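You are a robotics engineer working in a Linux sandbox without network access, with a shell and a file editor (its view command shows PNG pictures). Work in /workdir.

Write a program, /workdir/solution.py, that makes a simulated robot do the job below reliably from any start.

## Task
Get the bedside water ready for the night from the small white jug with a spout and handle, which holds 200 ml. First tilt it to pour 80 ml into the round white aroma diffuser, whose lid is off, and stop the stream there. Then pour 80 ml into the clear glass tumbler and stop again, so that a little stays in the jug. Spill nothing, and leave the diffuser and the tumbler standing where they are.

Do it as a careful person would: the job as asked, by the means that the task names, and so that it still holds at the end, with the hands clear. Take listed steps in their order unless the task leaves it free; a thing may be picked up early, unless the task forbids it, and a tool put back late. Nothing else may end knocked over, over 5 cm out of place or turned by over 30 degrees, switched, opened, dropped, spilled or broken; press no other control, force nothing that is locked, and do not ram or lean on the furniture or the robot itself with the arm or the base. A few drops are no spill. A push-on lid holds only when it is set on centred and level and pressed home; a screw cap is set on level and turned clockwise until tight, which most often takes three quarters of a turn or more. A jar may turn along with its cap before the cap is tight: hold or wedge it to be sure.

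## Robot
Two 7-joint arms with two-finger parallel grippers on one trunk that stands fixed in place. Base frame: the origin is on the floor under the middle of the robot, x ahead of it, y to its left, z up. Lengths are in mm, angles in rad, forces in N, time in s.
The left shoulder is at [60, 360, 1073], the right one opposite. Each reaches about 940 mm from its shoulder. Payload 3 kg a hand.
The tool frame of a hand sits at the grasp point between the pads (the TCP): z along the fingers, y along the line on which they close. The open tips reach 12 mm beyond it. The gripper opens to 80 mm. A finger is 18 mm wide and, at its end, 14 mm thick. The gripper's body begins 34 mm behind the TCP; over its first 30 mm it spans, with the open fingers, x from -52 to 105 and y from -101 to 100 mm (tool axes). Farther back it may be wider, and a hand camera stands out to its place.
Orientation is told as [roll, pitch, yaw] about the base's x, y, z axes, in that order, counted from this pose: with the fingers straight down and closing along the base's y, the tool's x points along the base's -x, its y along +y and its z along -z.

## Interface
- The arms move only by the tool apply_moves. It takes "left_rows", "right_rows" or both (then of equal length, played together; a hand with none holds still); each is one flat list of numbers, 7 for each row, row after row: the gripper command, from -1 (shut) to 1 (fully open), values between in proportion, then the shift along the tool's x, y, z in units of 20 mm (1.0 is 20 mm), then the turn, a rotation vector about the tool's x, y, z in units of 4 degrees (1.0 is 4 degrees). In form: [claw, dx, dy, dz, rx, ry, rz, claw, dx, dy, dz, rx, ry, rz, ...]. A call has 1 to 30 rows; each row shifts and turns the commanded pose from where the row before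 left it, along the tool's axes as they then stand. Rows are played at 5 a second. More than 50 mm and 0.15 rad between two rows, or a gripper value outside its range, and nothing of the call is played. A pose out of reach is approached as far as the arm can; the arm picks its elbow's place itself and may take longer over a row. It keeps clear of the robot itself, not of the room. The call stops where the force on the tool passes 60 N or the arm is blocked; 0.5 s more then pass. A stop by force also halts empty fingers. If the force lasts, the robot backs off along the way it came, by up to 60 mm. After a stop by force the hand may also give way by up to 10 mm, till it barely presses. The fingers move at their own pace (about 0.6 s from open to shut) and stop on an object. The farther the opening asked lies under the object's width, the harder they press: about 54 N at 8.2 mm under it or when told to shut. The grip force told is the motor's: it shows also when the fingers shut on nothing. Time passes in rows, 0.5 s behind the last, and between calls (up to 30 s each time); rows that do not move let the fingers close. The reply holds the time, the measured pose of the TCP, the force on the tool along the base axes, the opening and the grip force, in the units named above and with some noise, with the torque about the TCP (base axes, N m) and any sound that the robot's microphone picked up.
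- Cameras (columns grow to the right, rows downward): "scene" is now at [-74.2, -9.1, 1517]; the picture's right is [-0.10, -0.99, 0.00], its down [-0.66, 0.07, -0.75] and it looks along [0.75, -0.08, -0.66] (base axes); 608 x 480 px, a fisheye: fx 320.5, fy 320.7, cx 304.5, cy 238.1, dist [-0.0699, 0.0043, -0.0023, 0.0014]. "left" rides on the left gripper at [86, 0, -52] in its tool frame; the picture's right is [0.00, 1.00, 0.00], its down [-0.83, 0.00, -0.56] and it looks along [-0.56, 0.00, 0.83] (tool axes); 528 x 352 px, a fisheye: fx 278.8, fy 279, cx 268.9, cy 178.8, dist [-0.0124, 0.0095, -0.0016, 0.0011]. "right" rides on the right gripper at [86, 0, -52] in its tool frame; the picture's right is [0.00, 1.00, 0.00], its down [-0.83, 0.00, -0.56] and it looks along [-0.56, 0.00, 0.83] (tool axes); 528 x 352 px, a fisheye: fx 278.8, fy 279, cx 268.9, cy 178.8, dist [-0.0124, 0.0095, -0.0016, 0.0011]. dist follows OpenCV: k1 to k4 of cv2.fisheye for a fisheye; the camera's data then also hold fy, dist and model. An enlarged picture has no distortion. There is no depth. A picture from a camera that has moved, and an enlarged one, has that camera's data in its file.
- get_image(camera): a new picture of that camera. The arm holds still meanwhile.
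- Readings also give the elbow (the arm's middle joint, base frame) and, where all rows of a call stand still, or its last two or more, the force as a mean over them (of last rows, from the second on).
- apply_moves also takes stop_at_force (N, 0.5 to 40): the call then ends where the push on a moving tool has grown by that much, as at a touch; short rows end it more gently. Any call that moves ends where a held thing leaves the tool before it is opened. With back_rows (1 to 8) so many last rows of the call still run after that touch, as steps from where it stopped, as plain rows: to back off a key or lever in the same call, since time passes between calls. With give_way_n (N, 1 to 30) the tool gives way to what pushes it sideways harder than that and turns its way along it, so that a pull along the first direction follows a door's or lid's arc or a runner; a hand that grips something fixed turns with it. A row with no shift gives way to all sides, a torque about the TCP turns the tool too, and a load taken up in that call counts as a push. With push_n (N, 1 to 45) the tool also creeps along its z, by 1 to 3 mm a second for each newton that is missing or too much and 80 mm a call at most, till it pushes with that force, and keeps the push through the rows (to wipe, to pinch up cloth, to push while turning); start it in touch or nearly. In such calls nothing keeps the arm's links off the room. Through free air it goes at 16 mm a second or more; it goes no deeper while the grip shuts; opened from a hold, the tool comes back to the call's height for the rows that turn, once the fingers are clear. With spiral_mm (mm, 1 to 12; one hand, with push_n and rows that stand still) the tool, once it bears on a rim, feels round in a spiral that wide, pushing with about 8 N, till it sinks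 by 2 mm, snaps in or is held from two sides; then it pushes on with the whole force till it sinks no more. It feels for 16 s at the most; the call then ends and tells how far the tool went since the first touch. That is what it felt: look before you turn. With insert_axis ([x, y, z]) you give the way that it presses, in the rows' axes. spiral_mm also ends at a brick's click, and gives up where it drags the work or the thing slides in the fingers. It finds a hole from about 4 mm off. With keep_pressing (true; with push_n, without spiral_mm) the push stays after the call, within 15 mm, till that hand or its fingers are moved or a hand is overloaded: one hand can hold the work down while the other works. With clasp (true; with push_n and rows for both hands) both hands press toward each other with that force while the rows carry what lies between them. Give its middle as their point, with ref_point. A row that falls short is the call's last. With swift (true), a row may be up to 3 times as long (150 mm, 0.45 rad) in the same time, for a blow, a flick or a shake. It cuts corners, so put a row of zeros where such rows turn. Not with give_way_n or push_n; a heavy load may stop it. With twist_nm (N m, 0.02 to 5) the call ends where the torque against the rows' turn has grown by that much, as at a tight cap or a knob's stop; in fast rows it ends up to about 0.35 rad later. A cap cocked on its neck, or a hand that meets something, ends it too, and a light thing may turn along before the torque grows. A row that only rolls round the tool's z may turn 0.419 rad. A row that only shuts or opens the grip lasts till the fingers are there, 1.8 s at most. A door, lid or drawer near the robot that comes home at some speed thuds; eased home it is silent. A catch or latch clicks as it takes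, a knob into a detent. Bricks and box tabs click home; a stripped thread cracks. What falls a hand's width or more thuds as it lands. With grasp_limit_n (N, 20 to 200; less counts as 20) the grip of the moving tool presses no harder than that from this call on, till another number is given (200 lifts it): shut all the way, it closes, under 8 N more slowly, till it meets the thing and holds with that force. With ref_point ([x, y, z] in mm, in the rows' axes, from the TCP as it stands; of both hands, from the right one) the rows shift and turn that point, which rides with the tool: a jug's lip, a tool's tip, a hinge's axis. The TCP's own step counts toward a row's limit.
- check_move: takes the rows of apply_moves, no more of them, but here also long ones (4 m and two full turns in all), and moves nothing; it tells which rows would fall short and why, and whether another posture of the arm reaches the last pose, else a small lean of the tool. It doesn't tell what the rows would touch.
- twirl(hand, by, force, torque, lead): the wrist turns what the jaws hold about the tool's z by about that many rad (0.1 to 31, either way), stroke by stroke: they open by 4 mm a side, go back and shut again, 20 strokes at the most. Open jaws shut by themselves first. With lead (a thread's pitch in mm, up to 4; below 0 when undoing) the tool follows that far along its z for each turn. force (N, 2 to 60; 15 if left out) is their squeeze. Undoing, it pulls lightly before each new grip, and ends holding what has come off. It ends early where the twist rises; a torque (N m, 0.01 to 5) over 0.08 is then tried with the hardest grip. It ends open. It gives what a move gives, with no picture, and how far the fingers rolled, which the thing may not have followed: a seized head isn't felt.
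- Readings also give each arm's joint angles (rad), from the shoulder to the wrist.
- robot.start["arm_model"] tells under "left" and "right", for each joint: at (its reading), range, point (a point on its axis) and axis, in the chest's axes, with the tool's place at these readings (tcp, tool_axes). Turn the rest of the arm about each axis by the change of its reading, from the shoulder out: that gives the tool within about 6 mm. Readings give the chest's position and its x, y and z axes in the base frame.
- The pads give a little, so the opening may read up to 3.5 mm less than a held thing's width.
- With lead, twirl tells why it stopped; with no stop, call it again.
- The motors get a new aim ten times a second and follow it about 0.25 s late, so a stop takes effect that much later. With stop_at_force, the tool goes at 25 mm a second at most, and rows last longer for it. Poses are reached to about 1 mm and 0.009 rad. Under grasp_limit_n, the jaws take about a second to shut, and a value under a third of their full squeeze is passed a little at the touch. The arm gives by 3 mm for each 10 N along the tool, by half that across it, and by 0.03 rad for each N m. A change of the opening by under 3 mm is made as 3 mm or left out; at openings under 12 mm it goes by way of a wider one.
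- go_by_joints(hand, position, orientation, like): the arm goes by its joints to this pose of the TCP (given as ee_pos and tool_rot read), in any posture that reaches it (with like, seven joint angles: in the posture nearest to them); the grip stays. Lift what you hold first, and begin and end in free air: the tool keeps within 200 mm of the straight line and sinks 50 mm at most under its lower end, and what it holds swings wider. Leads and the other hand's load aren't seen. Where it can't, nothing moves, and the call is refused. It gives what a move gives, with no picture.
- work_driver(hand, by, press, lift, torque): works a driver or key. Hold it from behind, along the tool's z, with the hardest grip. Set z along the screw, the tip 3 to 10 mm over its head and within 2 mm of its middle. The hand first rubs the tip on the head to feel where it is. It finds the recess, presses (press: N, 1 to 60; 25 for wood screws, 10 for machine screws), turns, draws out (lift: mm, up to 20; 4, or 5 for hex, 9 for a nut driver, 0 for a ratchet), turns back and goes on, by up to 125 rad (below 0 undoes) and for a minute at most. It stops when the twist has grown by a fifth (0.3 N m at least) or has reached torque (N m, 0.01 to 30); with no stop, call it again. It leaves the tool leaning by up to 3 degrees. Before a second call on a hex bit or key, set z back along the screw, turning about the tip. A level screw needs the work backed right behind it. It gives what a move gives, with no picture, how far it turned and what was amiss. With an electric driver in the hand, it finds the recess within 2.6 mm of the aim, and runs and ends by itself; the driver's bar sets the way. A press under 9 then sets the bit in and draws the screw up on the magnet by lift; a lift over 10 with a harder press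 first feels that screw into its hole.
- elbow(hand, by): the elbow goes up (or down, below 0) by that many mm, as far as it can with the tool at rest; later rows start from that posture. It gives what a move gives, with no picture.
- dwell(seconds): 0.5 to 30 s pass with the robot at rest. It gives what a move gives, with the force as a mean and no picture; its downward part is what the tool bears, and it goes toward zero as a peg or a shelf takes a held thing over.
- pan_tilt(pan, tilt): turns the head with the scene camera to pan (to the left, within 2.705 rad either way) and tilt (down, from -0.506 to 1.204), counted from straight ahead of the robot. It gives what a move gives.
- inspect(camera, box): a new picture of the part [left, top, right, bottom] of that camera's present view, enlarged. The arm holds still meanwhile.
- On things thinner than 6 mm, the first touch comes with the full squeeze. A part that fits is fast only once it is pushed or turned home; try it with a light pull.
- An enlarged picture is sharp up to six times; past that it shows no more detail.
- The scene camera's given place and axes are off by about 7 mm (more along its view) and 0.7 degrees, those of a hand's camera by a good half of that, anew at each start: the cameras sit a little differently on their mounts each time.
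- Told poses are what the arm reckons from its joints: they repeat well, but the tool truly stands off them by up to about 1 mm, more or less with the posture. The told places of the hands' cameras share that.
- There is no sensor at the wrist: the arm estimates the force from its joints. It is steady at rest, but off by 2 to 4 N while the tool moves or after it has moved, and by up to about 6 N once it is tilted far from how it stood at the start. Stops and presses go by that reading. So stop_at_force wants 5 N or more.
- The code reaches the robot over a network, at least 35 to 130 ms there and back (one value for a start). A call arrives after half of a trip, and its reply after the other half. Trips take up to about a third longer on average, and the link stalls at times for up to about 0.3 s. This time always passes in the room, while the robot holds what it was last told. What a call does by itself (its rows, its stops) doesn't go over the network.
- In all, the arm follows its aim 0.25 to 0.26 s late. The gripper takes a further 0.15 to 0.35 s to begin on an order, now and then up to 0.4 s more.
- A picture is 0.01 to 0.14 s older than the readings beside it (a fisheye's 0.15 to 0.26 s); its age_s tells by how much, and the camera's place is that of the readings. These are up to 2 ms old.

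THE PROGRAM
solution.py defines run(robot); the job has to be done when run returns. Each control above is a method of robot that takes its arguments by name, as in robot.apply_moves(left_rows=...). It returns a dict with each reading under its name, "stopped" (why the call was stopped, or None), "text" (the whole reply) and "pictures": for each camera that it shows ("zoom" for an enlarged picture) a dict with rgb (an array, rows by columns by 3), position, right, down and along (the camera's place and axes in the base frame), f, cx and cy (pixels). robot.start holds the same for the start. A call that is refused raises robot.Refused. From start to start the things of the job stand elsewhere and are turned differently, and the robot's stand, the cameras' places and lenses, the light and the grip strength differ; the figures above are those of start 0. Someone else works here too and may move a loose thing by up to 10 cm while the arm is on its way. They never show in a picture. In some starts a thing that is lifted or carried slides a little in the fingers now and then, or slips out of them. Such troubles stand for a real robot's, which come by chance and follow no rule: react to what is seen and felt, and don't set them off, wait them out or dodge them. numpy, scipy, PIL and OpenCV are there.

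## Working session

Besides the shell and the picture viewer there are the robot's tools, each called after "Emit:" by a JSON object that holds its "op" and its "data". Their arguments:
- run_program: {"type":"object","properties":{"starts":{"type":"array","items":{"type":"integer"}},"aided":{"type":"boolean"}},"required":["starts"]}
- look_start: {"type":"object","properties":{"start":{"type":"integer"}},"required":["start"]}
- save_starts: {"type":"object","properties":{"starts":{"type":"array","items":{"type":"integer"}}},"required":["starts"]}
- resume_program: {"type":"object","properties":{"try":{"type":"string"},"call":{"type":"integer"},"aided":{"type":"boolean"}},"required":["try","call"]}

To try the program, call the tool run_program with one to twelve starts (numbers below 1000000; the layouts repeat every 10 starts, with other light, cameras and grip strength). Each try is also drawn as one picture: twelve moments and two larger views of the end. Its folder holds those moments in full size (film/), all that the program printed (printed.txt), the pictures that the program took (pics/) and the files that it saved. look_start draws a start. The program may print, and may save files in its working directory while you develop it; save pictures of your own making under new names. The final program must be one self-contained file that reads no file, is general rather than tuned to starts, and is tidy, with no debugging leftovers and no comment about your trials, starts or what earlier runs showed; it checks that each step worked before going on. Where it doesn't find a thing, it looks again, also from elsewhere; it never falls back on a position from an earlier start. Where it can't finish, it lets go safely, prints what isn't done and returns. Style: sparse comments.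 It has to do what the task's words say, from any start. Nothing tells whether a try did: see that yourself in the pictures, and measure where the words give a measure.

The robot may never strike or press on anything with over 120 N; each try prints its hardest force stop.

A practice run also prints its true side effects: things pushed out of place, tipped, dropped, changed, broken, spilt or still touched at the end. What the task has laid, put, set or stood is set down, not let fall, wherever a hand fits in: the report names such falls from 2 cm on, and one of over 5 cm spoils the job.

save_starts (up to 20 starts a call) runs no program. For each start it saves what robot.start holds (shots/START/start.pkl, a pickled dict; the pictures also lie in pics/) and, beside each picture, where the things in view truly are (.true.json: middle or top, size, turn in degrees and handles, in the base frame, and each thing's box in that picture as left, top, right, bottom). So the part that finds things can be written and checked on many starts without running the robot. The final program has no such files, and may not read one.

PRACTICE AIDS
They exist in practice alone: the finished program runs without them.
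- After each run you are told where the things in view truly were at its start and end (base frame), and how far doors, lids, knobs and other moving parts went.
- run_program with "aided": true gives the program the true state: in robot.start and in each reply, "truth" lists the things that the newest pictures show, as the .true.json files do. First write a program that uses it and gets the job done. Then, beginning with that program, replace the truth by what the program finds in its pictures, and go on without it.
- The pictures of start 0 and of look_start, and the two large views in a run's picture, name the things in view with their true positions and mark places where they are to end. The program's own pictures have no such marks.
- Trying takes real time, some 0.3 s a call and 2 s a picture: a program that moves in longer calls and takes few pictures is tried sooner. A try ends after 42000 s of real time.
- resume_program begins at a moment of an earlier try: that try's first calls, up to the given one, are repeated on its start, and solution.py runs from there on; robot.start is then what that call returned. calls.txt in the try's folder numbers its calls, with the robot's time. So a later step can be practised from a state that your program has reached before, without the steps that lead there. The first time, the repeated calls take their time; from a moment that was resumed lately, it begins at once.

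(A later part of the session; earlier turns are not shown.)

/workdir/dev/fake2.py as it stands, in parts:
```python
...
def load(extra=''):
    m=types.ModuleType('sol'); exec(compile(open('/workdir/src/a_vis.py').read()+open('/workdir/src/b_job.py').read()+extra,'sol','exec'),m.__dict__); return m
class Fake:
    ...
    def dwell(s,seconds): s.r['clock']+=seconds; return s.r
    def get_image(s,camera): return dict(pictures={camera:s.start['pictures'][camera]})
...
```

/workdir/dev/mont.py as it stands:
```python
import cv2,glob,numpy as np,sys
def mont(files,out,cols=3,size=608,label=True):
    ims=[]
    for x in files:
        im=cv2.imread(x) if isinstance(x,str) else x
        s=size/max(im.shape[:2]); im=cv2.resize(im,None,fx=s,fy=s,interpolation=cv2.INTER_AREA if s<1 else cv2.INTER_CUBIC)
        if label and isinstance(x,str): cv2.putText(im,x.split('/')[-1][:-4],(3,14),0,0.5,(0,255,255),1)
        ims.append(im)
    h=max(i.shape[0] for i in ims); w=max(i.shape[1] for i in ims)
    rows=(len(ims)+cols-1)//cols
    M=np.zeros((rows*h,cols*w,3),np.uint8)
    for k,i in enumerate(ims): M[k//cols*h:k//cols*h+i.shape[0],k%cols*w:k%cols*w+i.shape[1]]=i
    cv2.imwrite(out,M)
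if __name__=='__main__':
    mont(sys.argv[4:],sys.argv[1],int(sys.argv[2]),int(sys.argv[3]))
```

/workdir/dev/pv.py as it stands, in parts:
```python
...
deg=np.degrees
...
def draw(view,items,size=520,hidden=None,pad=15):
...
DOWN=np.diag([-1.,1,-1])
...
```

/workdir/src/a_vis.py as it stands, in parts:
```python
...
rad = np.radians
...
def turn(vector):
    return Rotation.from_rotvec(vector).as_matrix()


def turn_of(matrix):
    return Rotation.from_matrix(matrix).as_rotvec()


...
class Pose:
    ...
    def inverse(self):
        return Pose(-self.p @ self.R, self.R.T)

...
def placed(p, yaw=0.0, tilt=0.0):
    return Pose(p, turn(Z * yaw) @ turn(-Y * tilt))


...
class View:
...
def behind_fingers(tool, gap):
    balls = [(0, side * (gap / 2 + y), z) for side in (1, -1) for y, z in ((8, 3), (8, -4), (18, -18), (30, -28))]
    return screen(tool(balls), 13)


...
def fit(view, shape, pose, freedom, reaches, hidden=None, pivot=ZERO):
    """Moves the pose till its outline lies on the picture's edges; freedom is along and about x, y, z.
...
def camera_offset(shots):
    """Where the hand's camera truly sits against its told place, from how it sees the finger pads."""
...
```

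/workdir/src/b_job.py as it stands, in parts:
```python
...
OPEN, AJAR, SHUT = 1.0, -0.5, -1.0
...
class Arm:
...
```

View /tmp/m1.png

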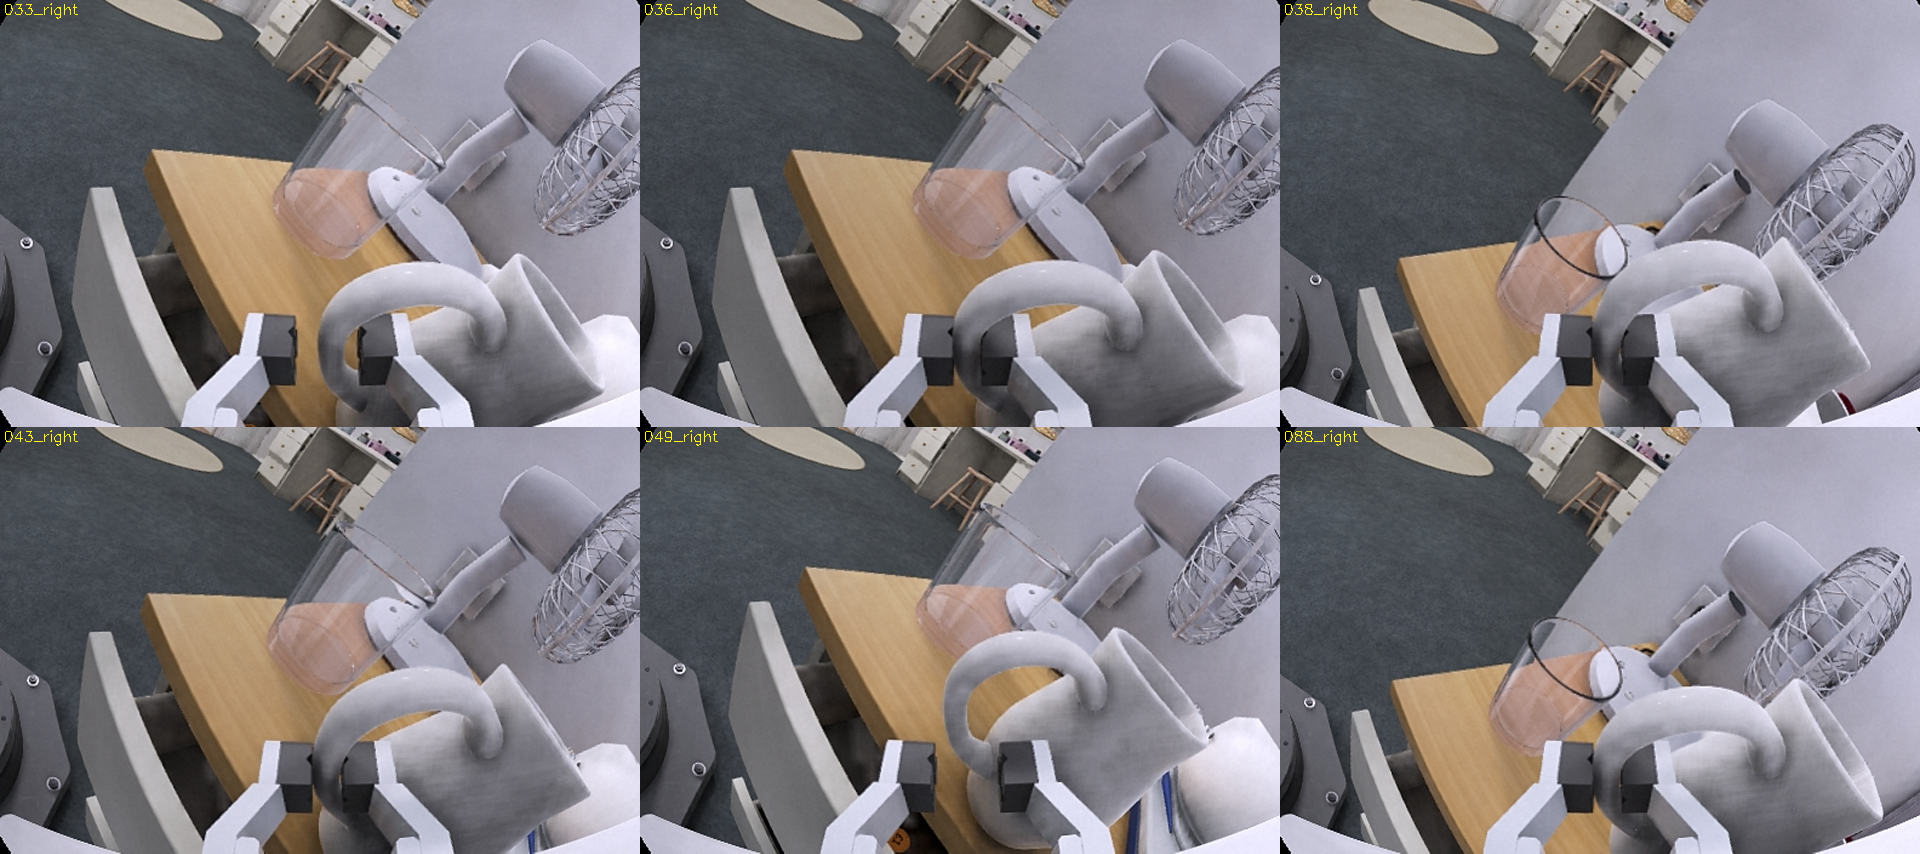

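View /tmp/m2.png

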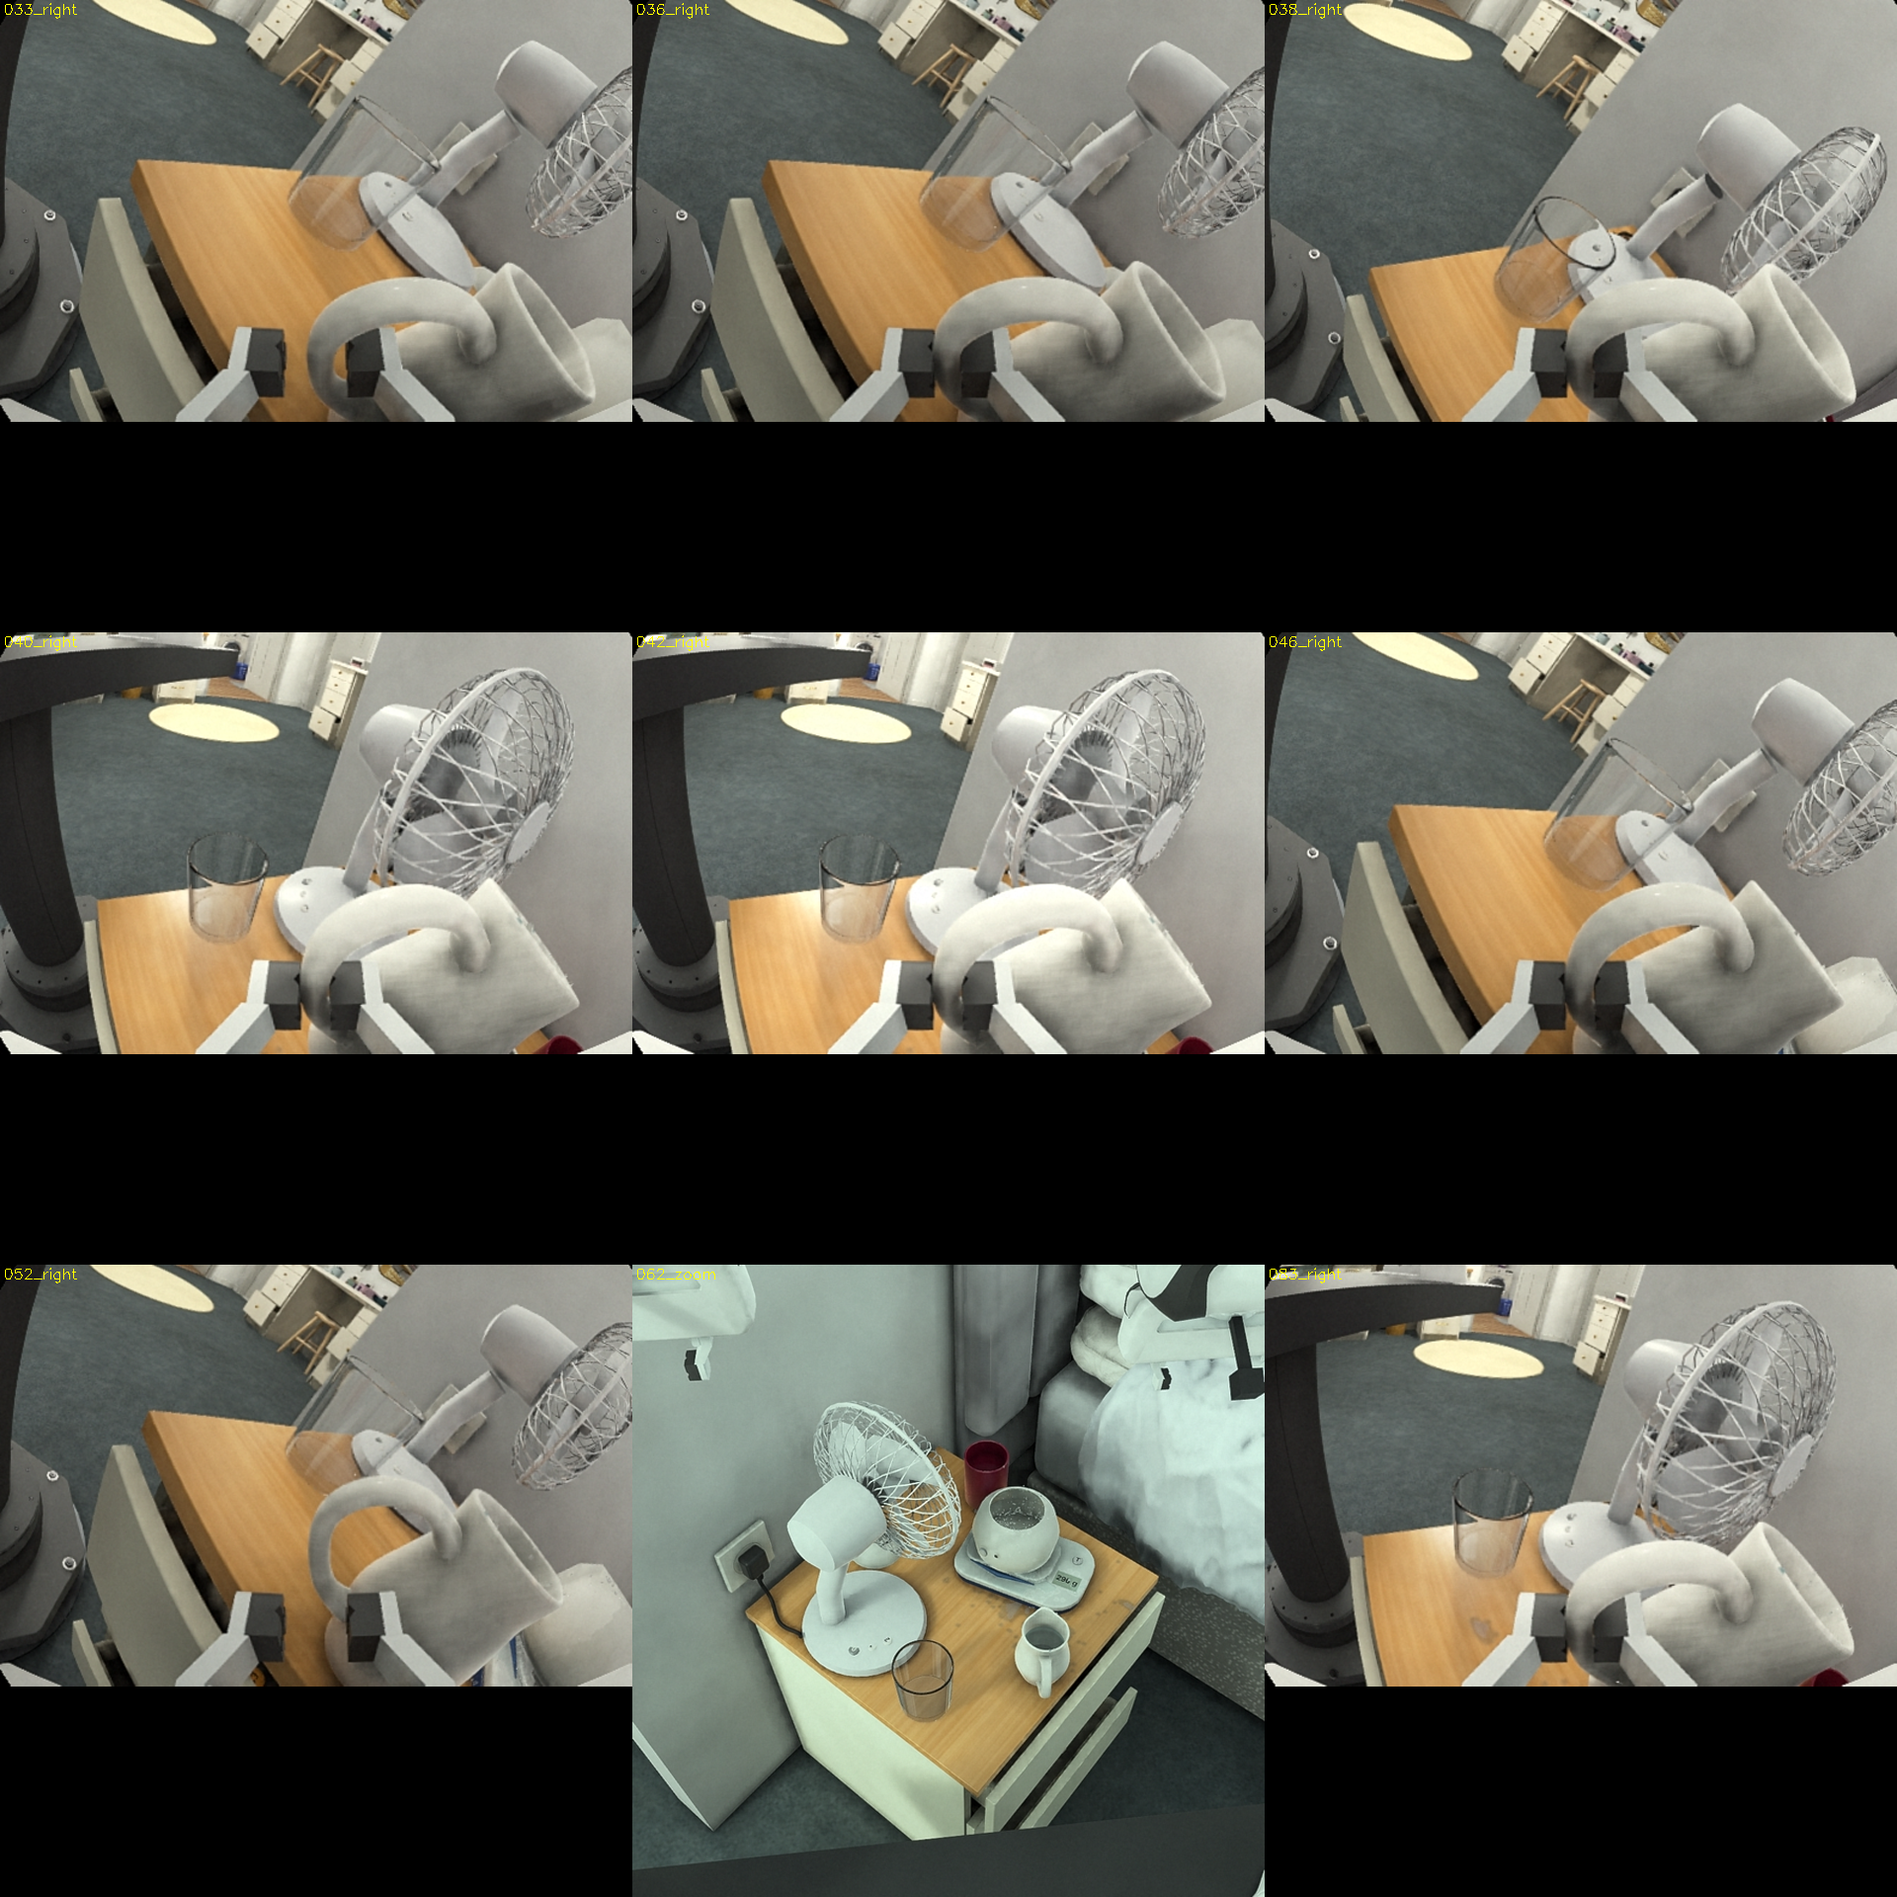

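Emit:
{"op": "save_starts", "data": {"starts": [40,41,42,43,44,45,46,47,48,49]}}

```text
shots/40: start.pkl, pics/000_scene.true.json, pics/000_right.true.json, pics/000_left.true.json
shots/41: start.pkl, pics/000_scene.true.json, pics/000_right.true.json, pics/000_left.true.json
shots/42: start.pkl, pics/000_scene.true.json, pics/000_right.true.json, pics/000_left.true.json
shots/43: start.pkl, pics/000_scene.true.json, pics/000_right.true.json, pics/000_left.true.json
shots/44: start.pkl, pics/000_scene.true.json, pics/000_right.true.json, pics/000_left.true.json
shots/45: start.pkl, pics/000_scene.true.json, pics/000_right.true.json, pics/000_left.true.json
shots/46: start.pkl, pics/000_scene.true.json, pics/000_right.true.json, pics/000_left.true.json
shots/47: start.pkl, pics/000_scene.true.json, pics/000_right.true.json, pics/000_left.true.json
shots/48: start.pkl, pics/000_scene.true.json, pics/000_right.true.json, pics/000_left.true.json
shots/49: start.pkl, pics/000_scene.true.json, pics/000_right.true.json, pics/000_left.true.json
```

```bash
cd /workdir; b=runs/022_start47/pics; python dev/mont.py /tmp/m1.png 3 660 $b/084_zoom.png $b/108_zoom.png runs/022_start46/pics/092_zoom.png; grep -h "track" runs/016_*/trace.txt runs/020_*/trace.txt runs/021_*/trace.txt | awk '{print $(NF-2)}' | sort | uniq -c | tr '\n' ';'
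```

```text
      2 0.51;      2 0.65;      4 0.7;      5 0.71;      8 0.72;      9 0.75;      4 0.76;     28 0.77;      3 0.78;     16 0.79;     12 0.8;      8 0.81;     21 0.82;     13 0.83;     10 0.84;      8 0.85;      5 0.86;      9 0.87;      4 0.88;      3 0.89;      7 0.9;     14 0.91;      9 0.92;      9 0.93;      8 0.94;     14 0.96;     13 0.97;     11 0.99;     11 1.0;
```

View /tmp/m1.png

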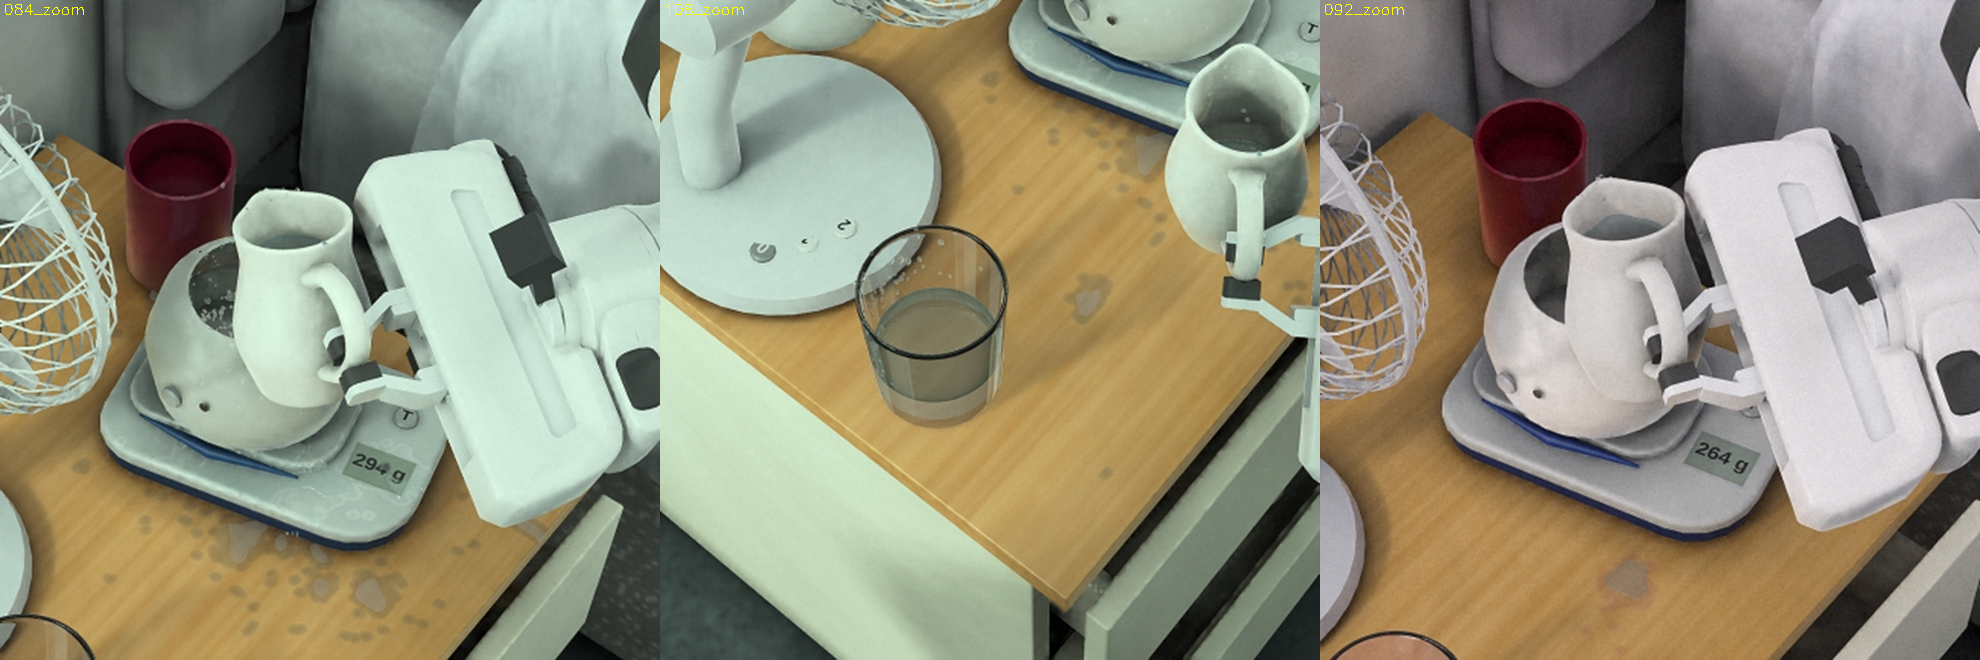

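```bash
cd /workdir/dev; export OMP_NUM_THREADS=1; cat >> pv.py <<'E'
import json,glob
def rawpic(f):
    p=json.load(open(f[:-4]+'.json')); p['rgb']=cv2.imread(f)[...,::-1].copy(); return p
def campose(p):
    u,_,vt=np.linalg.svd(np.array([p['right'],p['down'],p['along']])); return Pose(p['position'],(u@vt).T)
class Plain:
    """pictures of a run without log"""
    def __init__(s,d):
        s.d=f'/workdir/runs/{d}/pics/'; st=pickle.load(open(f"/workdir/shots/{d.split('start')[1]}/start.pkl",'rb'))
        T=Pose(st['right_ee_pos'],Rotation.from_euler('xyz',st['right_tool_rot']).as_matrix()@DOWN)
        s.rel=campose(st['pictures']['right']).inverse()*T
        s.rights=sorted(glob.glob(s.d+'*_right.png'))[1:]; s.zooms=sorted(glob.glob(s.d+'*_zoom.png'))
        s.mount=camera_offset([(p,campose(p)*s.rel,79.8) for p in map(rawpic,s.rights[:2])])
    def hand(s,f):
        p=rawpic(s.d+f'{f:03d}_right.png' if isinstance(f,int) else f); T=campose(p)*s.rel; return View(p,T.R@s.mount),T
HG=Pose([65,3.5,46.5],turn(Y*rad(36))@np.column_stack([Z,-X,-Y]))
def seatinfo(hold):
    g=hold.inverse(); return g.p.round(1),deg(turn_of(g.R@HG.R.T)).round(1)
E
cat > s1.py <<'E'
from pv import *
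from itertools import product
ims=[]
for d,fs in (('022_start46',(36,38,43,88)),('022_start47',(36,38,40,46))):
    R=Plain(d); print(d,R.mount)
    for f in fs:
        v,T=R.hand(f); hid=behind_fingers(T,8.6); res=[]
        for dz,dx,sl,ry in product((0,7,14),(-6,0,6),(-8,0,8,16),(-12,0,12)):
            g=T*Pose([dx,0,dz],turn(Y*rad(ry)))*HG.inverse()*placed(HG.p,0,rad(sl))*Pose(-HG.p)
            res.append(fit(v,held_jug_shape,g,[6,6,6,.2,.2,.2],(8,5,3,2,1.5,1,.7),hid,HG.p))
        res.sort(key=lambda r:-r[1])
        for j,q in res[:3]:
            h=T.inverse()*j; print(' ',f,round(q,2),'tilt',deg(j.tilt).round(1),'roll',deg(np.arcsin(j.R[2,1])).round(1),*seatinfo(h),'handle pt in tool',h(HG.p).round(1),'rot tool',deg(turn_of(h.R@HG.R)).round(1),sum(r[1]>res[0][1]-.08 for r in res))
        ims.append(draw(v,[(held_jug_shape,res[0][0])],490,hid))
mont(ims,'/tmp/m1.png',4,490)
E
python s1.py
```

```text
022_start46 [ 1.58 -1.28 -3.1 ]
  36 0.91 tilt -1.4 roll -0.4 [64.3  4.4 48. ] [ 0.3 -1.2  0.7] handle pt in tool [-0.9 -1.4  0.9] rot tool [-0.8 -0.1 -1.2] 19
  36 0.91 tilt -1.4 roll -0.2 [64.   3.9 47.9] [ 0.2 -1.2  0.5] handle pt in tool [-0.5 -1.6  0.5] rot tool [-0.6 -0.2 -1.2] 19
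  36 0.9 tilt -1.9 roll -0.3 [65.4  5.7 48.7] [ 0.2 -1.7  1.3] handle pt in tool [-2.  -0.8  2.2] rot tool [-1.2 -0.6 -1.7] 19
  38 0.98 tilt 7.4 roll 2.2 [60.9  6.1 42.2] [-2.3  5.7 -5.1] handle pt in tool [ 5.9 -0.4  2.4] rot tool [5.5 1.1 5.7] 10
  38 0.97 tilt 7.6 roll 2.3 [60.1  4.9 41.9] [-2.5  5.9 -5.8] handle pt in tool [ 6.8 -0.7  1.1] rot tool [6.1 1.4 5.9] 10
  38 0.96 tilt 7.2 roll 1.7 [61.7  7.2 42.7] [-1.8  5.6 -4.5] handle pt in tool [ 5.2 -0.3  3.6] rot tool [4.7 1.2 5.6] 10
  43 0.97 tilt 7.4 roll 1.3 [61.2  6.7 42.5] [-1.6  5.7 -4.9] handle pt in tool [ 5.6 -0.4  3. ] rot tool [4.9 1.6 5.7] 8
  43 0.97 tilt 7.5 roll 1.9 [60.2  5.1 42. ] [-2.3  5.8 -5.7] handle pt in tool [ 6.6 -0.7  1.3] rot tool [6.  1.5 5.8] 8
  43 0.95 tilt 7.2 roll 1.4 [61.3  6.7 42.6] [-1.8  5.5 -4.9] handle pt in tool [ 5.5 -0.5  3. ] rot tool [5.  1.4 5.5] 8
  88 0.97 tilt 2.2 roll 0.1 [62.8  3.3 46. ] [ 0.5  1.2 -0.1] handle pt in tool [ 1.7 -1.4 -0.2] rot tool [-0.2  0.5  1.2] 11
  88 0.97 tilt 2.1 roll -0.1 [63.1  3.7 46.1] [0.7 1.2 0. ] handle pt in tool [ 1.5 -1.3  0.2] rot tool [-0.5  0.5  1.2] 11
  88 0.96 tilt 2.1 roll -0.2 [63.1  3.7 46.1] [0.8 1.2 0. ] handle pt in tool [ 1.5 -1.3  0.2] rot tool [-0.5  0.6  1.2] 11
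022_start47 [4.91 0.61 1.09]
  36 0.98 tilt -1.4 roll 0.8 [64.5  4.4 47.9] [-0.7 -1.5  0.8] handle pt in tool [-0.9 -1.2  0.8] rot tool [-0.2 -1.1 -1.5] 17
  36 0.98 tilt -1.3 roll 0.4 [64.5  4.6 47.8] [-0.4 -1.4  0.9] handle pt in tool [-0.8 -1.1  1.1] rot tool [-0.5 -0.8 -1.4] 17
  36 0.98 tilt -1.3 roll 0.6 [64.4  4.4 47.9] [-0.5 -1.4  0.8] handle pt in tool [-0.8 -1.2  0.9] rot tool [-0.3 -0.9 -1.4] 17
  38 0.97 tilt 1.2 roll -0.1 [64.2  4.4 47.7] [-0.3 -0.3  0.9] handle pt in tool [-0.5 -1.4  0.9] rot tool [-0.5 -0.8 -0.3] 12
  38 0.96 tilt 1.5 roll -0.1 [63.4  3.4 47.2] [-0.3 -0.   0.3] handle pt in tool [ 0.4 -1.7 -0.1] rot tool [-0.  -0.4 -0. ] 12
  38 0.95 tilt 1.5 roll -0.0 [63.4  3.4 47.3] [-0.4 -0.1  0.5] handle pt in tool [ 0.3 -1.7 -0. ] rot tool [-0.1 -0.6 -0.1] 12
  40 0.98 tilt 25.5 roll 1.4 [59.1  4.5 40.9] [-4.6  6.2 -5.7] handle pt in tool [ 8.2 -0.7  0.9] rot tool [ 7.4 -0.4  6.2] 9
  40 0.97 tilt 25.2 roll 1.4 [60.   5.9 41.3] [-4.3  6.  -4.9] handle pt in tool [ 7.2 -0.5  2.4] rot tool [ 6.5 -0.6  6. ] 9
  40 0.97 tilt 25.4 roll 1.5 [59.2  4.6 40.9] [-4.7  6.2 -5.6] handle pt in tool [ 8.1 -0.7  1.1] rot tool [ 7.3 -0.5  6.2] 9
  46 0.94 tilt 6.5 roll 5.2 [61.2  7.4 41.9] [-5.8  6.  -3.1] handle pt in tool [ 5.8 -0.2  4.1] rot tool [ 5.9 -2.9  6. ] 5
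  46 0.92 tilt 6.3 roll 5.4 [61.1  7.3 42. ] [-6.   5.9 -3.1] handle pt in tool [ 5.8 -0.3  4.1] rot tool [ 6.  -3.   5.9] 5
  46 0.92 tilt 6.4 roll 5.4 [61.3  7.5 41.9] [-5.9  5.9 -2.9] handle pt in tool [ 5.7 -0.1  4.3] rot tool [ 5.9 -3.1  5.9] 5
```

View /tmp/m1.png

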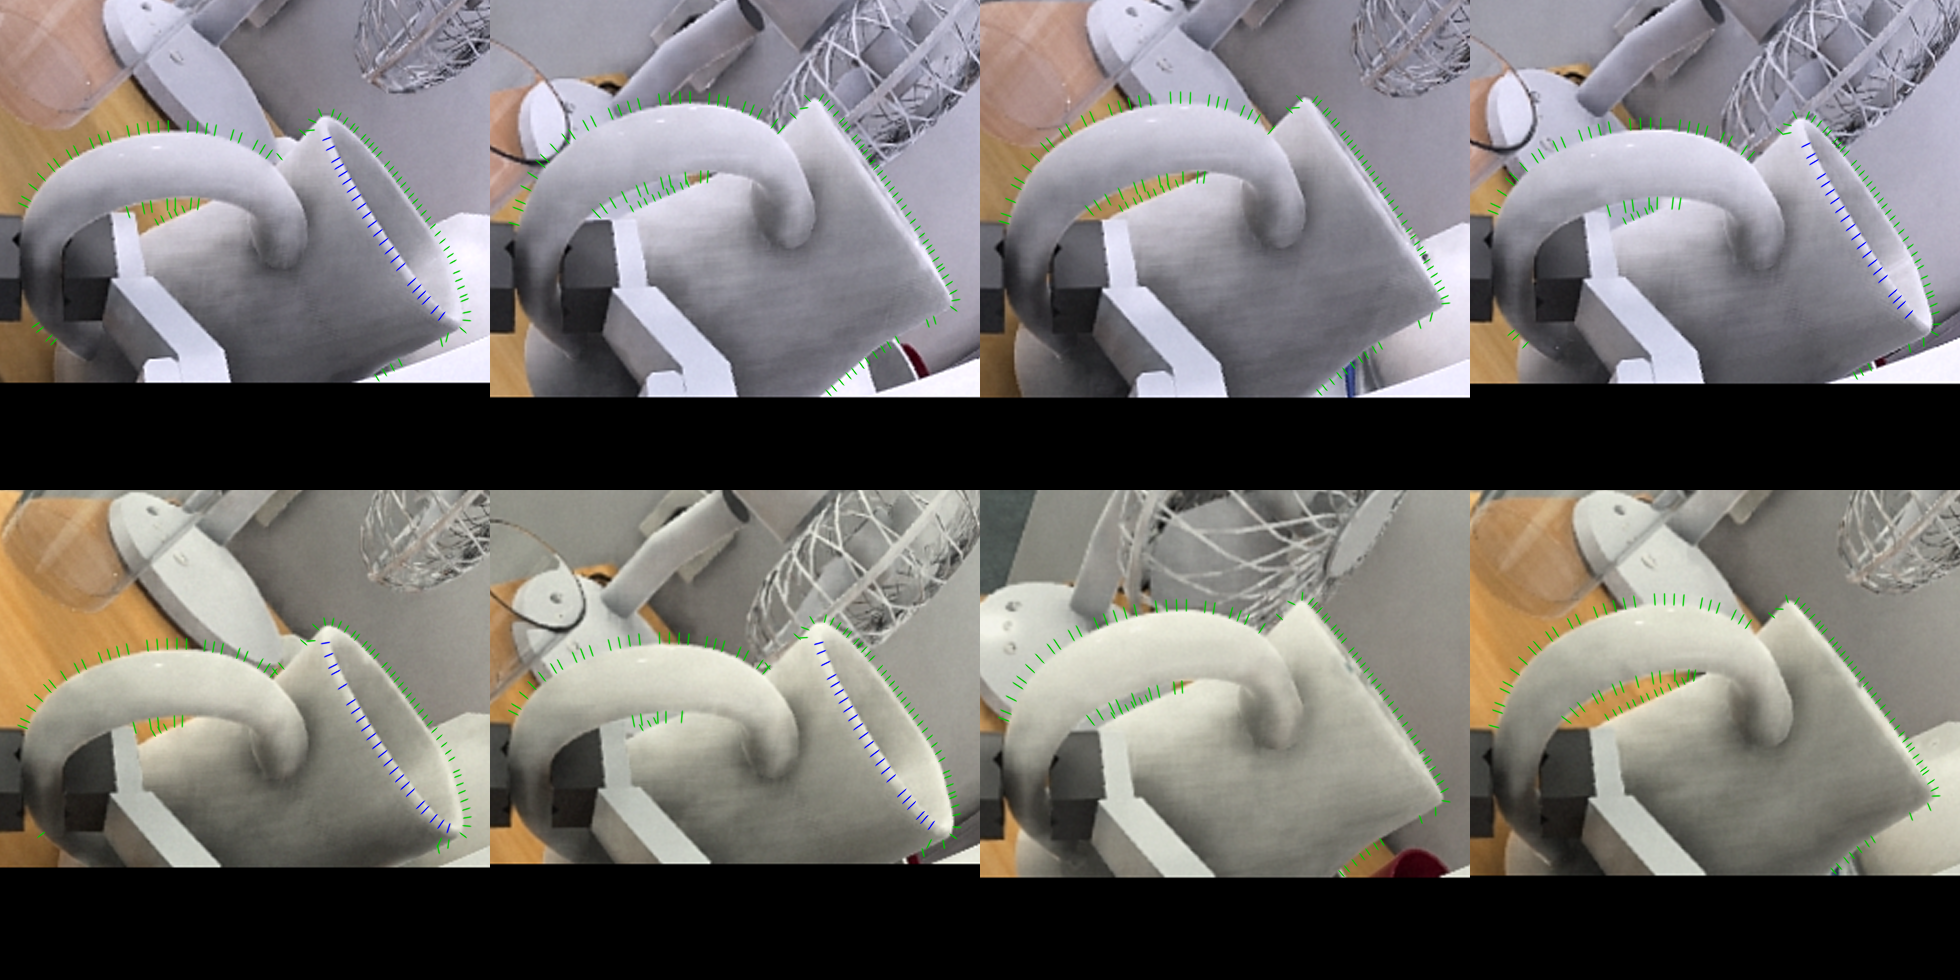

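```bash
cd /workdir; python - <<'E'
import glob,re,numpy as np
for f in sorted(glob.glob('runs/*/trace.txt')):
    R=[]
    for l in open(f):
        m=re.match(r'\s*([\d.]+) track tilt (\S+) true (\S+) seat \[(.*?)\] rot \[(.*?)\] q (\S+) gap (\S+)',l)
        if m: R.append((float(m[1]),float(m[2]),np.array(m[4].split(),float),np.array(m[5].split(),float),float(m[7])))
    g=[l.split()[-1] for l in open(f) if ' move ' in l and 5<float(l.split()[-2])<12]
    print(f[5:16],g[:1],' '.join(f"{r[1]:.0f}°:{r[2][2]:.1f}/{r[3][1]:+.1f}" for r in R))
E
sed -n 1,12p runs/014_start2*/printed.txt | head -30; grep -c . runs/01[1-4]*/printed.txt | head -40 | tr '\n' ' '
```

```text
015_start25 ['32.1'] -1°:47.0/-0.6 1°:46.6/-0.0 19°:46.5/+0.2 54°:46.7/+0.2 59°:46.8/+0.2 60°:46.8/+0.2 25°:46.6/+0.3 42°:46.5/+0.0 71°:47.0/-0.0 79°:46.6/+3.2 22°:47.0/-0.1 3°:46.5/+3.3
015_start27 ['38.7'] -0°:47.3/-0.5 0°:46.9/-0.3 19°:47.3/+0.1 54°:47.1/-0.1 59°:47.0/-0.0 25°:46.9/-0.1 41°:47.1/-0.0 70°:47.0/-0.2 74°:46.9/-0.2 76°:47.0/-0.2 25°:47.5/-0.9 -0°:47.5/-0.7
015_start29 ['49.5'] -0°:46.1/-0.3 0°:46.6/-0.4 19°:46.9/-0.6 54°:47.2/-0.9 59°:47.3/-0.9 25°:47.2/-0.8 41°:47.3/-1.0 70°:47.1/-1.0 74°:47.1/-1.1 76°:47.3/-1.1 25°:47.5/-1.1 -0°:47.0/-1.1
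016_start30 ['38.9'] -2°:47.9/-2.0 3°:46.7/+0.7 19°:46.1/+1.0 54°:46.6/+0.3 58°:46.3/+0.3 59°:46.5/+0.2 25°:47.1/-0.1 41°:47.4/-0.6 71°:47.6/-0.5 75°:47.2/-0.6 76°:47.2/-0.5 25°:47.2/-0.9 -0°:47.3/-1.1
016_start31 ['57.4'] -2°:48.0/-1.9 0°:47.8/-1.6 19°:48.1/-1.5 55°:48.1/-1.7 58°:48.3/-1.8 59°:48.4/-1.8 25°:48.1/-1.8 41°:48.2/-1.7 71°:48.0/-1.8 75°:47.8/-1.8 76°:48.1/-1.8 25°:48.1/-1.6 0°:47.9/-1.5
016_start32 ['35.6'] 0°:46.7/+0.2 -1°:47.5/-1.1 19°:47.6/-1.0 55°:47.7/-1.2 58°:47.5/-1.2 59°:47.6/-1.2 26°:47.3/-1.0 41°:47.2/-1.1 71°:47.2/-1.2 75°:47.3/-1.3 77°:46.9/-1.3 25°:47.1/-1.3 2°:46.7/+0.5
016_start33 ['65.7'] -1°:47.6/-0.5 -1°:47.9/-1.8 18°:48.4/-1.8 55°:48.2/-1.8 58°:48.0/-1.9 60°:48.2/-1.9 25°:48.0/-1.8 42°:48.2/-1.9 71°:48.2/-1.9 75°:47.9/-2.0 78°:48.3/-1.9 25°:48.3/-1.9 -0°:48.3/-1.9
016_start34 ['62.2'] -1°:47.9/-1.5 0°:47.7/-1.5 19°:47.8/-1.3 54°:47.7/-1.5 58°:47.9/-1.6 59°:47.9/-1.6 25°:47.6/-1.6 42°:47.7/-1.6 71°:47.6/-1.6 75°:47.7/-1.6 77°:47.6/-1.7 26°:47.8/-1.7 -0°:47.8/-1.8
016_start35 ['34.2'] -1°:46.9/-0.6 1°:47.0/+0.0 19°:46.9/+0.1 55°:47.3/+0.1 58°:47.1/+0.0 59°:47.4/+0.0 26°:47.0/+0.2 42°:46.8/+0.3 71°:47.3/+0.1 75°:47.0/+0.2 77°:47.1/+0.0 25°:47.1/+0.0 0°:47.0/+0.2
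016_start36 ['23.6'] -1°:47.4/-0.5 1°:47.2/+0.2 19°:47.1/+0.6 54°:47.4/+0.5 58°:47.4/+0.3 59°:47.3/+0.3 25°:47.2/+0.3 42°:47.2/+0.2 71°:47.3/+0.2 75°:46.9/+0.2 77°:47.2/-0.0 25°:47.3/+0.1 0°:47.4/+0.3
016_start37 ['59.8'] -0°:47.8/-0.7 -1°:48.2/-1.6 19°:48.1/-1.4 56°:47.7/-0.8 58°:47.5/-0.8 59°:47.5/-0.7 25°:47.6/-0.5 41°:47.5/-0.6 71°:47.8/-0.8 74°:47.5/-0.8 77°:47.6/-0.8 25°:47.4/-0.8 -0°:47.6/-0.7
016_start38 ['58.8'] -0°:47.2/+0.0 1°:46.0/+1.1 18°:47.7/-0.1 54°:48.2/-0.4 58°:47.9/-0.4 59°:48.0/-0.6 25°:47.8/-0.6 42°:47.9/-0.5 71°:47.7/-0.6 75°:47.8/-0.7 77°:47.8/-0.7 25°:47.8/-0.8 -0°:47.8/-0.9
016_start39 ['43.9'] -1°:47.4/-1.1 -0°:47.0/-1.2 19°:47.2/-0.8 54°:47.5/-1.1 58°:47.5/-1.1 59°:47.6/-1.0 25°:47.4/-1.1 42°:47.2/-1.0 71°:47.2/-1.0 74°:47.5/-1.1 77°:47.3/-1.1 25°:47.4/-1.1 -0°:47.5/-1.1
020_start31 ['57.3'] -1°:47.6/-0.7 -1°:48.1/-1.7 19°:48.3/-1.8 55°:48.3/-1.9 59°:48.4/-2.1 26°:48.1/-1.9 42°:48.3/-1.9 71°:48.4/-2.1 77°:48.1/-2.0 25°:48.1/-2.1 -0°:47.8/-2.0 60°:48.4/-2.0 25°:48.0/-2.1 -0°:48.3/-2.1
020_start32 ['35.3'] 1°:46.2/+0.8 -1°:46.8/+0.2 19°:46.8/+0.2 55°:46.9/+0.1 59°:46.9/+0.0 26°:46.9/+0.2 42°:46.7/+0.1 71°:46.9/+0.0 77°:46.7/-0.1 25°:47.0/-0.1 0°:46.7/+0.1 60°:47.0/-0.1 25°:46.8/-0.2 -0°:46.7/-0.7
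020_start33 ['66.2'] -0°:46.8/-0.1 -1°:47.3/-1.1 19°:47.6/-1.2 55°:47.6/-1.2 59°:47.7/-1.3 25°:47.5/-1.4 41°:47.4/-1.5 71°:47.3/-1.7 77°:47.5/-1.7 25°:47.4/-1.7 0°:47.5/-1.6 60°:47.7/-1.6 25°:47.7/-1.6 0°:47.3/-1.5
020_start35 ['34.1'] -0°:47.7/-0.4 1°:47.3/-0.0 19°:47.2/+0.1 55°:47.9/+0.2 59°:47.8/-0.1 25°:47.2/-0.2 42°:47.5/+0.2 71°:47.6/-0.1 77°:47.7/-0.1 25°:47.6/-0.1 -0°:47.3/-0.1 61°:47.8/-0.1 25°:48.3/-0.2 -0°:47.5/-0.4
020_start36 ['23.7'] -1°:47.4/-0.8 0°:47.6/-0.8 19°:47.7/-0.7 55°:47.6/-0.9 60°:47.8/-0.9 26°:47.7/-0.8 43°:46.9/-0.3 72°:47.0/-0.3 78°:46.9/-0.3 25°:47.2/-0.4 0°:47.2/-0.3 61°:47.0/-0.4 25°:46.9/-0.4 -0°:46.8/-0.5
020_start39 ['44.3'] -1°:47.4/-1.0 1°:47.2/-0.6 18°:47.5/-0.6 55°:47.5/-0.7 59°:47.5/-0.7 26°:47.6/-0.6 42°:47.5/-0.6 71°:47.3/-0.6 77°:47.5/-0.6 25°:47.6/-0.6 -0°:47.4/-0.6 61°:47.3/-0.7 25°:47.2/-0.7 -0°:47.2/-0.8
021_start30 ['39.6'] -0°:47.4/-0.2 -1°:47.8/-1.8 19°:48.1/-1.7 55°:48.1/-2.0 60°:48.4/-2.0 25°:48.4/-1.9 42°:48.0/-1.9 72°:48.3/-2.0 77°:48.0/-2.1 26°:47.7/-1.6 1°:47.4/-0.9 59°:47.6/-0.8 25°:47.0/-0.9 -0°:47.5/-0.9
021_start31 ['56.6'] -0°:47.4/-0.3 -1°:47.6/-1.2 19°:47.5/-1.1 55°:48.1/-1.1 60°:47.9/-1.1 25°:47.7/-1.1 42°:47.8/-1.1 72°:47.7/-1.1 78°:47.7/-1.0 25°:47.6/-1.2 0°:47.7/-1.1 60°:48.0/-1.1 25°:47.6/-1.2 -0°:47.8/-1.2
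021_start34 ['62.2'] -1°:47.6/-1.4 -0°:47.7/-1.4 19°:47.9/-1.3 55°:47.7/-1.5 60°:47.5/-1.6 25°:47.2/-1.5 42°:47.8/-1.4 72°:47.4/-1.3 77°:47.4/-1.4 25°:47.3/-1.4 0°:47.2/-1.2 60°:47.6/-1.1 25°:47.4/-1.2 -0°:47.2/-1.3
021_start37 ['60.2'] 0°:47.2/-0.1 -1°:47.3/-1.2 19°:47.3/-0.5 55°:47.5/-0.5 60°:47.2/-0.5 25°:47.7/-0.5 41°:47.3/-0.6 71°:47.4/-0.9 77°:47.6/-1.0 25°:47.5/-0.8 1°:47.0/+0.3 58°:47.3/-0.6 25°:47.2/-0.8 -0°:47.5/-0.8
grip 61.0 47.6
grip 80.1 0.2
grip 9.5 47.8
P20 43.3 d -1.4 [68.  3. 51.] 9.5
Pend 77.0 d -1.3 [68.  2. 52.] 9.4
S5 82.8 tilt 0 c [-25.  42.   3.] gap 9.4
F [-2.2, 0.4, 2.1]
grip 26.4 0.1
grip 60.9 40.7
grip 79.9 0.1
grip 9.7 40.8
P20 41.5 d -1.5 [68.  3. 52.] 9.5
runs/011_start20/printed.txt:12 runs/011_start21/printed.txt:17 runs/011_start22/printed.txt:13 runs/011_start23/printed.txt:12 runs/011_start24/printed.txt:13 runs/011_start25/printed.txt:18 runs/011_start26/printed.txt:14 runs/011_start27/printed.txt:16 runs/011_start28/printed.txt:12 runs/011_start29/printed.txt:15 runs/012_start21/printed.txt:15 runs/012_start25/printed.txt:15 runs/012_start26/printed.txt:15 runs/012_start29/printed.txt:15 runs/013_start21/printed.txt:15 runs/013_start25/printed.txt:15 runs/013_start26/printed.txt:15 runs/013_start27/printed.txt:15 runs/013_start28/printed.txt:15 runs/013_start29/printed.txt:15 runs/014_start20/printed.txt:8 runs/014_start21/printed.txt:10 runs/014_start22/printed.txt:10 runs/014_start23/printed.txt:8 runs/014_start24/printed.txt:10 runs/014_start25/printed.txt:10 runs/014_start26/printed.txt:10 runs/014_start27/printed.txt:10 runs/014_start28/printed.txt:8 runs/014_start29/printed.txt:10 
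```

```bash
cd /workdir; cat > dev/z_burst.py <<'E'


def run(robot):
    arm=Arm(robot,'right'); arm.claw=SHUT; f=open('trace.txt','w'); last=None
    def note(r,tag):
        t={t['name']:t for t in r.get('truth') or []}.get('milk jug',{})
        print(tag,r.get('clock'),r.get('right_finger_gap'),r.get('right_grip_force'),r.get('right_force'),r.get('right_ft_torque'),t.get('centre'),t.get('tilt'),t.get('yaw'),file=f,flush=True); return t
    t0=robot.start['clock']
    for i in range(60):
        r=robot.get_image(camera='right'); t=note(r,'pic')
        if i==0: print(r['text'][:600],[k for k in r],file=f)
        if last is None and t.get('tilt',0)>4: last=i+10
        if last and i>=last: break
    note(robot.dwell(seconds=0.5),'dwell')
E
cat src/a_vis.py src/b_job.py dev/z_burst.py > solution.py
```

```text
(no output)
```

Emit:
{"op": "resume_program", "data": {"try": "022_start47", "call": 30, "aided": true}}

```text
start 47: the program ran to its end; ended at 61 s after 61 calls; force stops 0; side effects: milk jug is still touched; picture: runs/024_start47/film.png
truly, at the start (base frame, mm): milk jug middle [483.0, -121.0, 542.0], turned 45.0 degrees; aroma diffuser middle [663.0, -160.0, 568.0], turned -135.0 degrees; tumbler middle [438.0, -8.0, 538.0], turned 129.0 degrees; fan head middle [625.0, 32.0, 714.0], turned to -0.0 degrees (shut 0.0, open 25.0); fan rotor middle [638.0, 19.0, 714.0], turned to -0.0 degrees (shut 0.0, open 360.0); desk fan plug middle [635.0, 221.0, 583.0], turned -45.0 degrees; desk fan middle [569.0, 71.0, 581.0], turned 45.0 degrees; fan off button middle [513.0, 85.0, 515.0], slid to -0.0 (shut 0.0, open 3.0); fan low button middle [516.0, 60.0, 515.0], slid to -0.0 (shut 0.0, open 3.0); fan high button middle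 [523.0, 39.0, 515.0], slid to -0.0 (shut 0.0, open 3.0); desk fan cord middle [599.0, 196.0, 509.0]; diffuser lid middle [711.0, 49.0, 512.0], turned -135.0 degrees; parcel scale tare button middle [633.0, -252.0, 516.0], slid to -0.0 (shut 0.0, open 3.0)
truly, at the end (base frame, mm): milk jug middle [447.0, -174.0, 646.0], turned 180.0 degrees; aroma diffuser middle [663.0, -160.0, 568.0], turned -135.0 degrees; tumbler middle [438.0, -8.0, 538.0], turned 129.0 degrees; fan high button middle [523.0, 39.0, 515.0], slid to -0.0 (shut 0.0, open 3.0); parcel scale middle [645.0, -175.0, 508.0], turned -121.0 degrees; fan low button middle [516.0, 60.0, 515.0], slid to -0.0 (shut 0.0, open 3.0); top bedside drawer middle [541.0, -134.0, 375.0], slid to 33.0 (shut 0.0, open 292.0); fan off button middle [513.0, 85.0, 515.0], slid to -0.0 (shut 0.0, open 3.0); fan head middle [625.0, 32.0, 714.0], turned to -0.0 degrees (shut 0.0, open 25.0); fan rotor middle [638.0, 19.0, 714.0], turned to -0.0 degrees (shut 0.0, open 360.0); desk fan middle [569.0, 71.0, 581.0], turned 45.0 degrees; diffuser lid middle [711.0, 49.0, 512.0], turned -135.0 degrees; jar candle middle [795.0, -132.0, 540.0], turned -135.0 degrees; desk fan cord middle [599.0, 196.0, 509.0]
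truly, parts that move: fan head turns from 0 (shut) to 25 (open) degrees: -0 at the start, -0 to -0 on the way, -0 at the end; fan rotor turns from 0 (shut) to 360 (open) degrees: -0 at the start, -0 to -0 on the way, -0 at the end; fan off button slides from 0 (shut) to 3 (open) mm: -0 at the start, -0 to -0 on the way, -0 at the end; fan low button slides from 0 (shut) to 3 (open) mm: -0 at the start, -0 to -0 on the way, -0 at the end; fan high button slides from 0 (shut) to 3 (open) mm: -0 at the start, -0 to -0 on the way, -0 at the end; parcel scale tare button slides from 0 (shut) to 3 (open) mm: -0 at the start, -0 to -0 on the way, -0 at the end; top bedside drawer slides from 0 (shut) to 292 (open) mm: 33 at the start, 33 to 33 on the way, 33 at the end; middle bedside drawer slides from 0 (shut) to 292 (open) mm: 0 at the start, 0 to 0 on the way, 0 at the end
```

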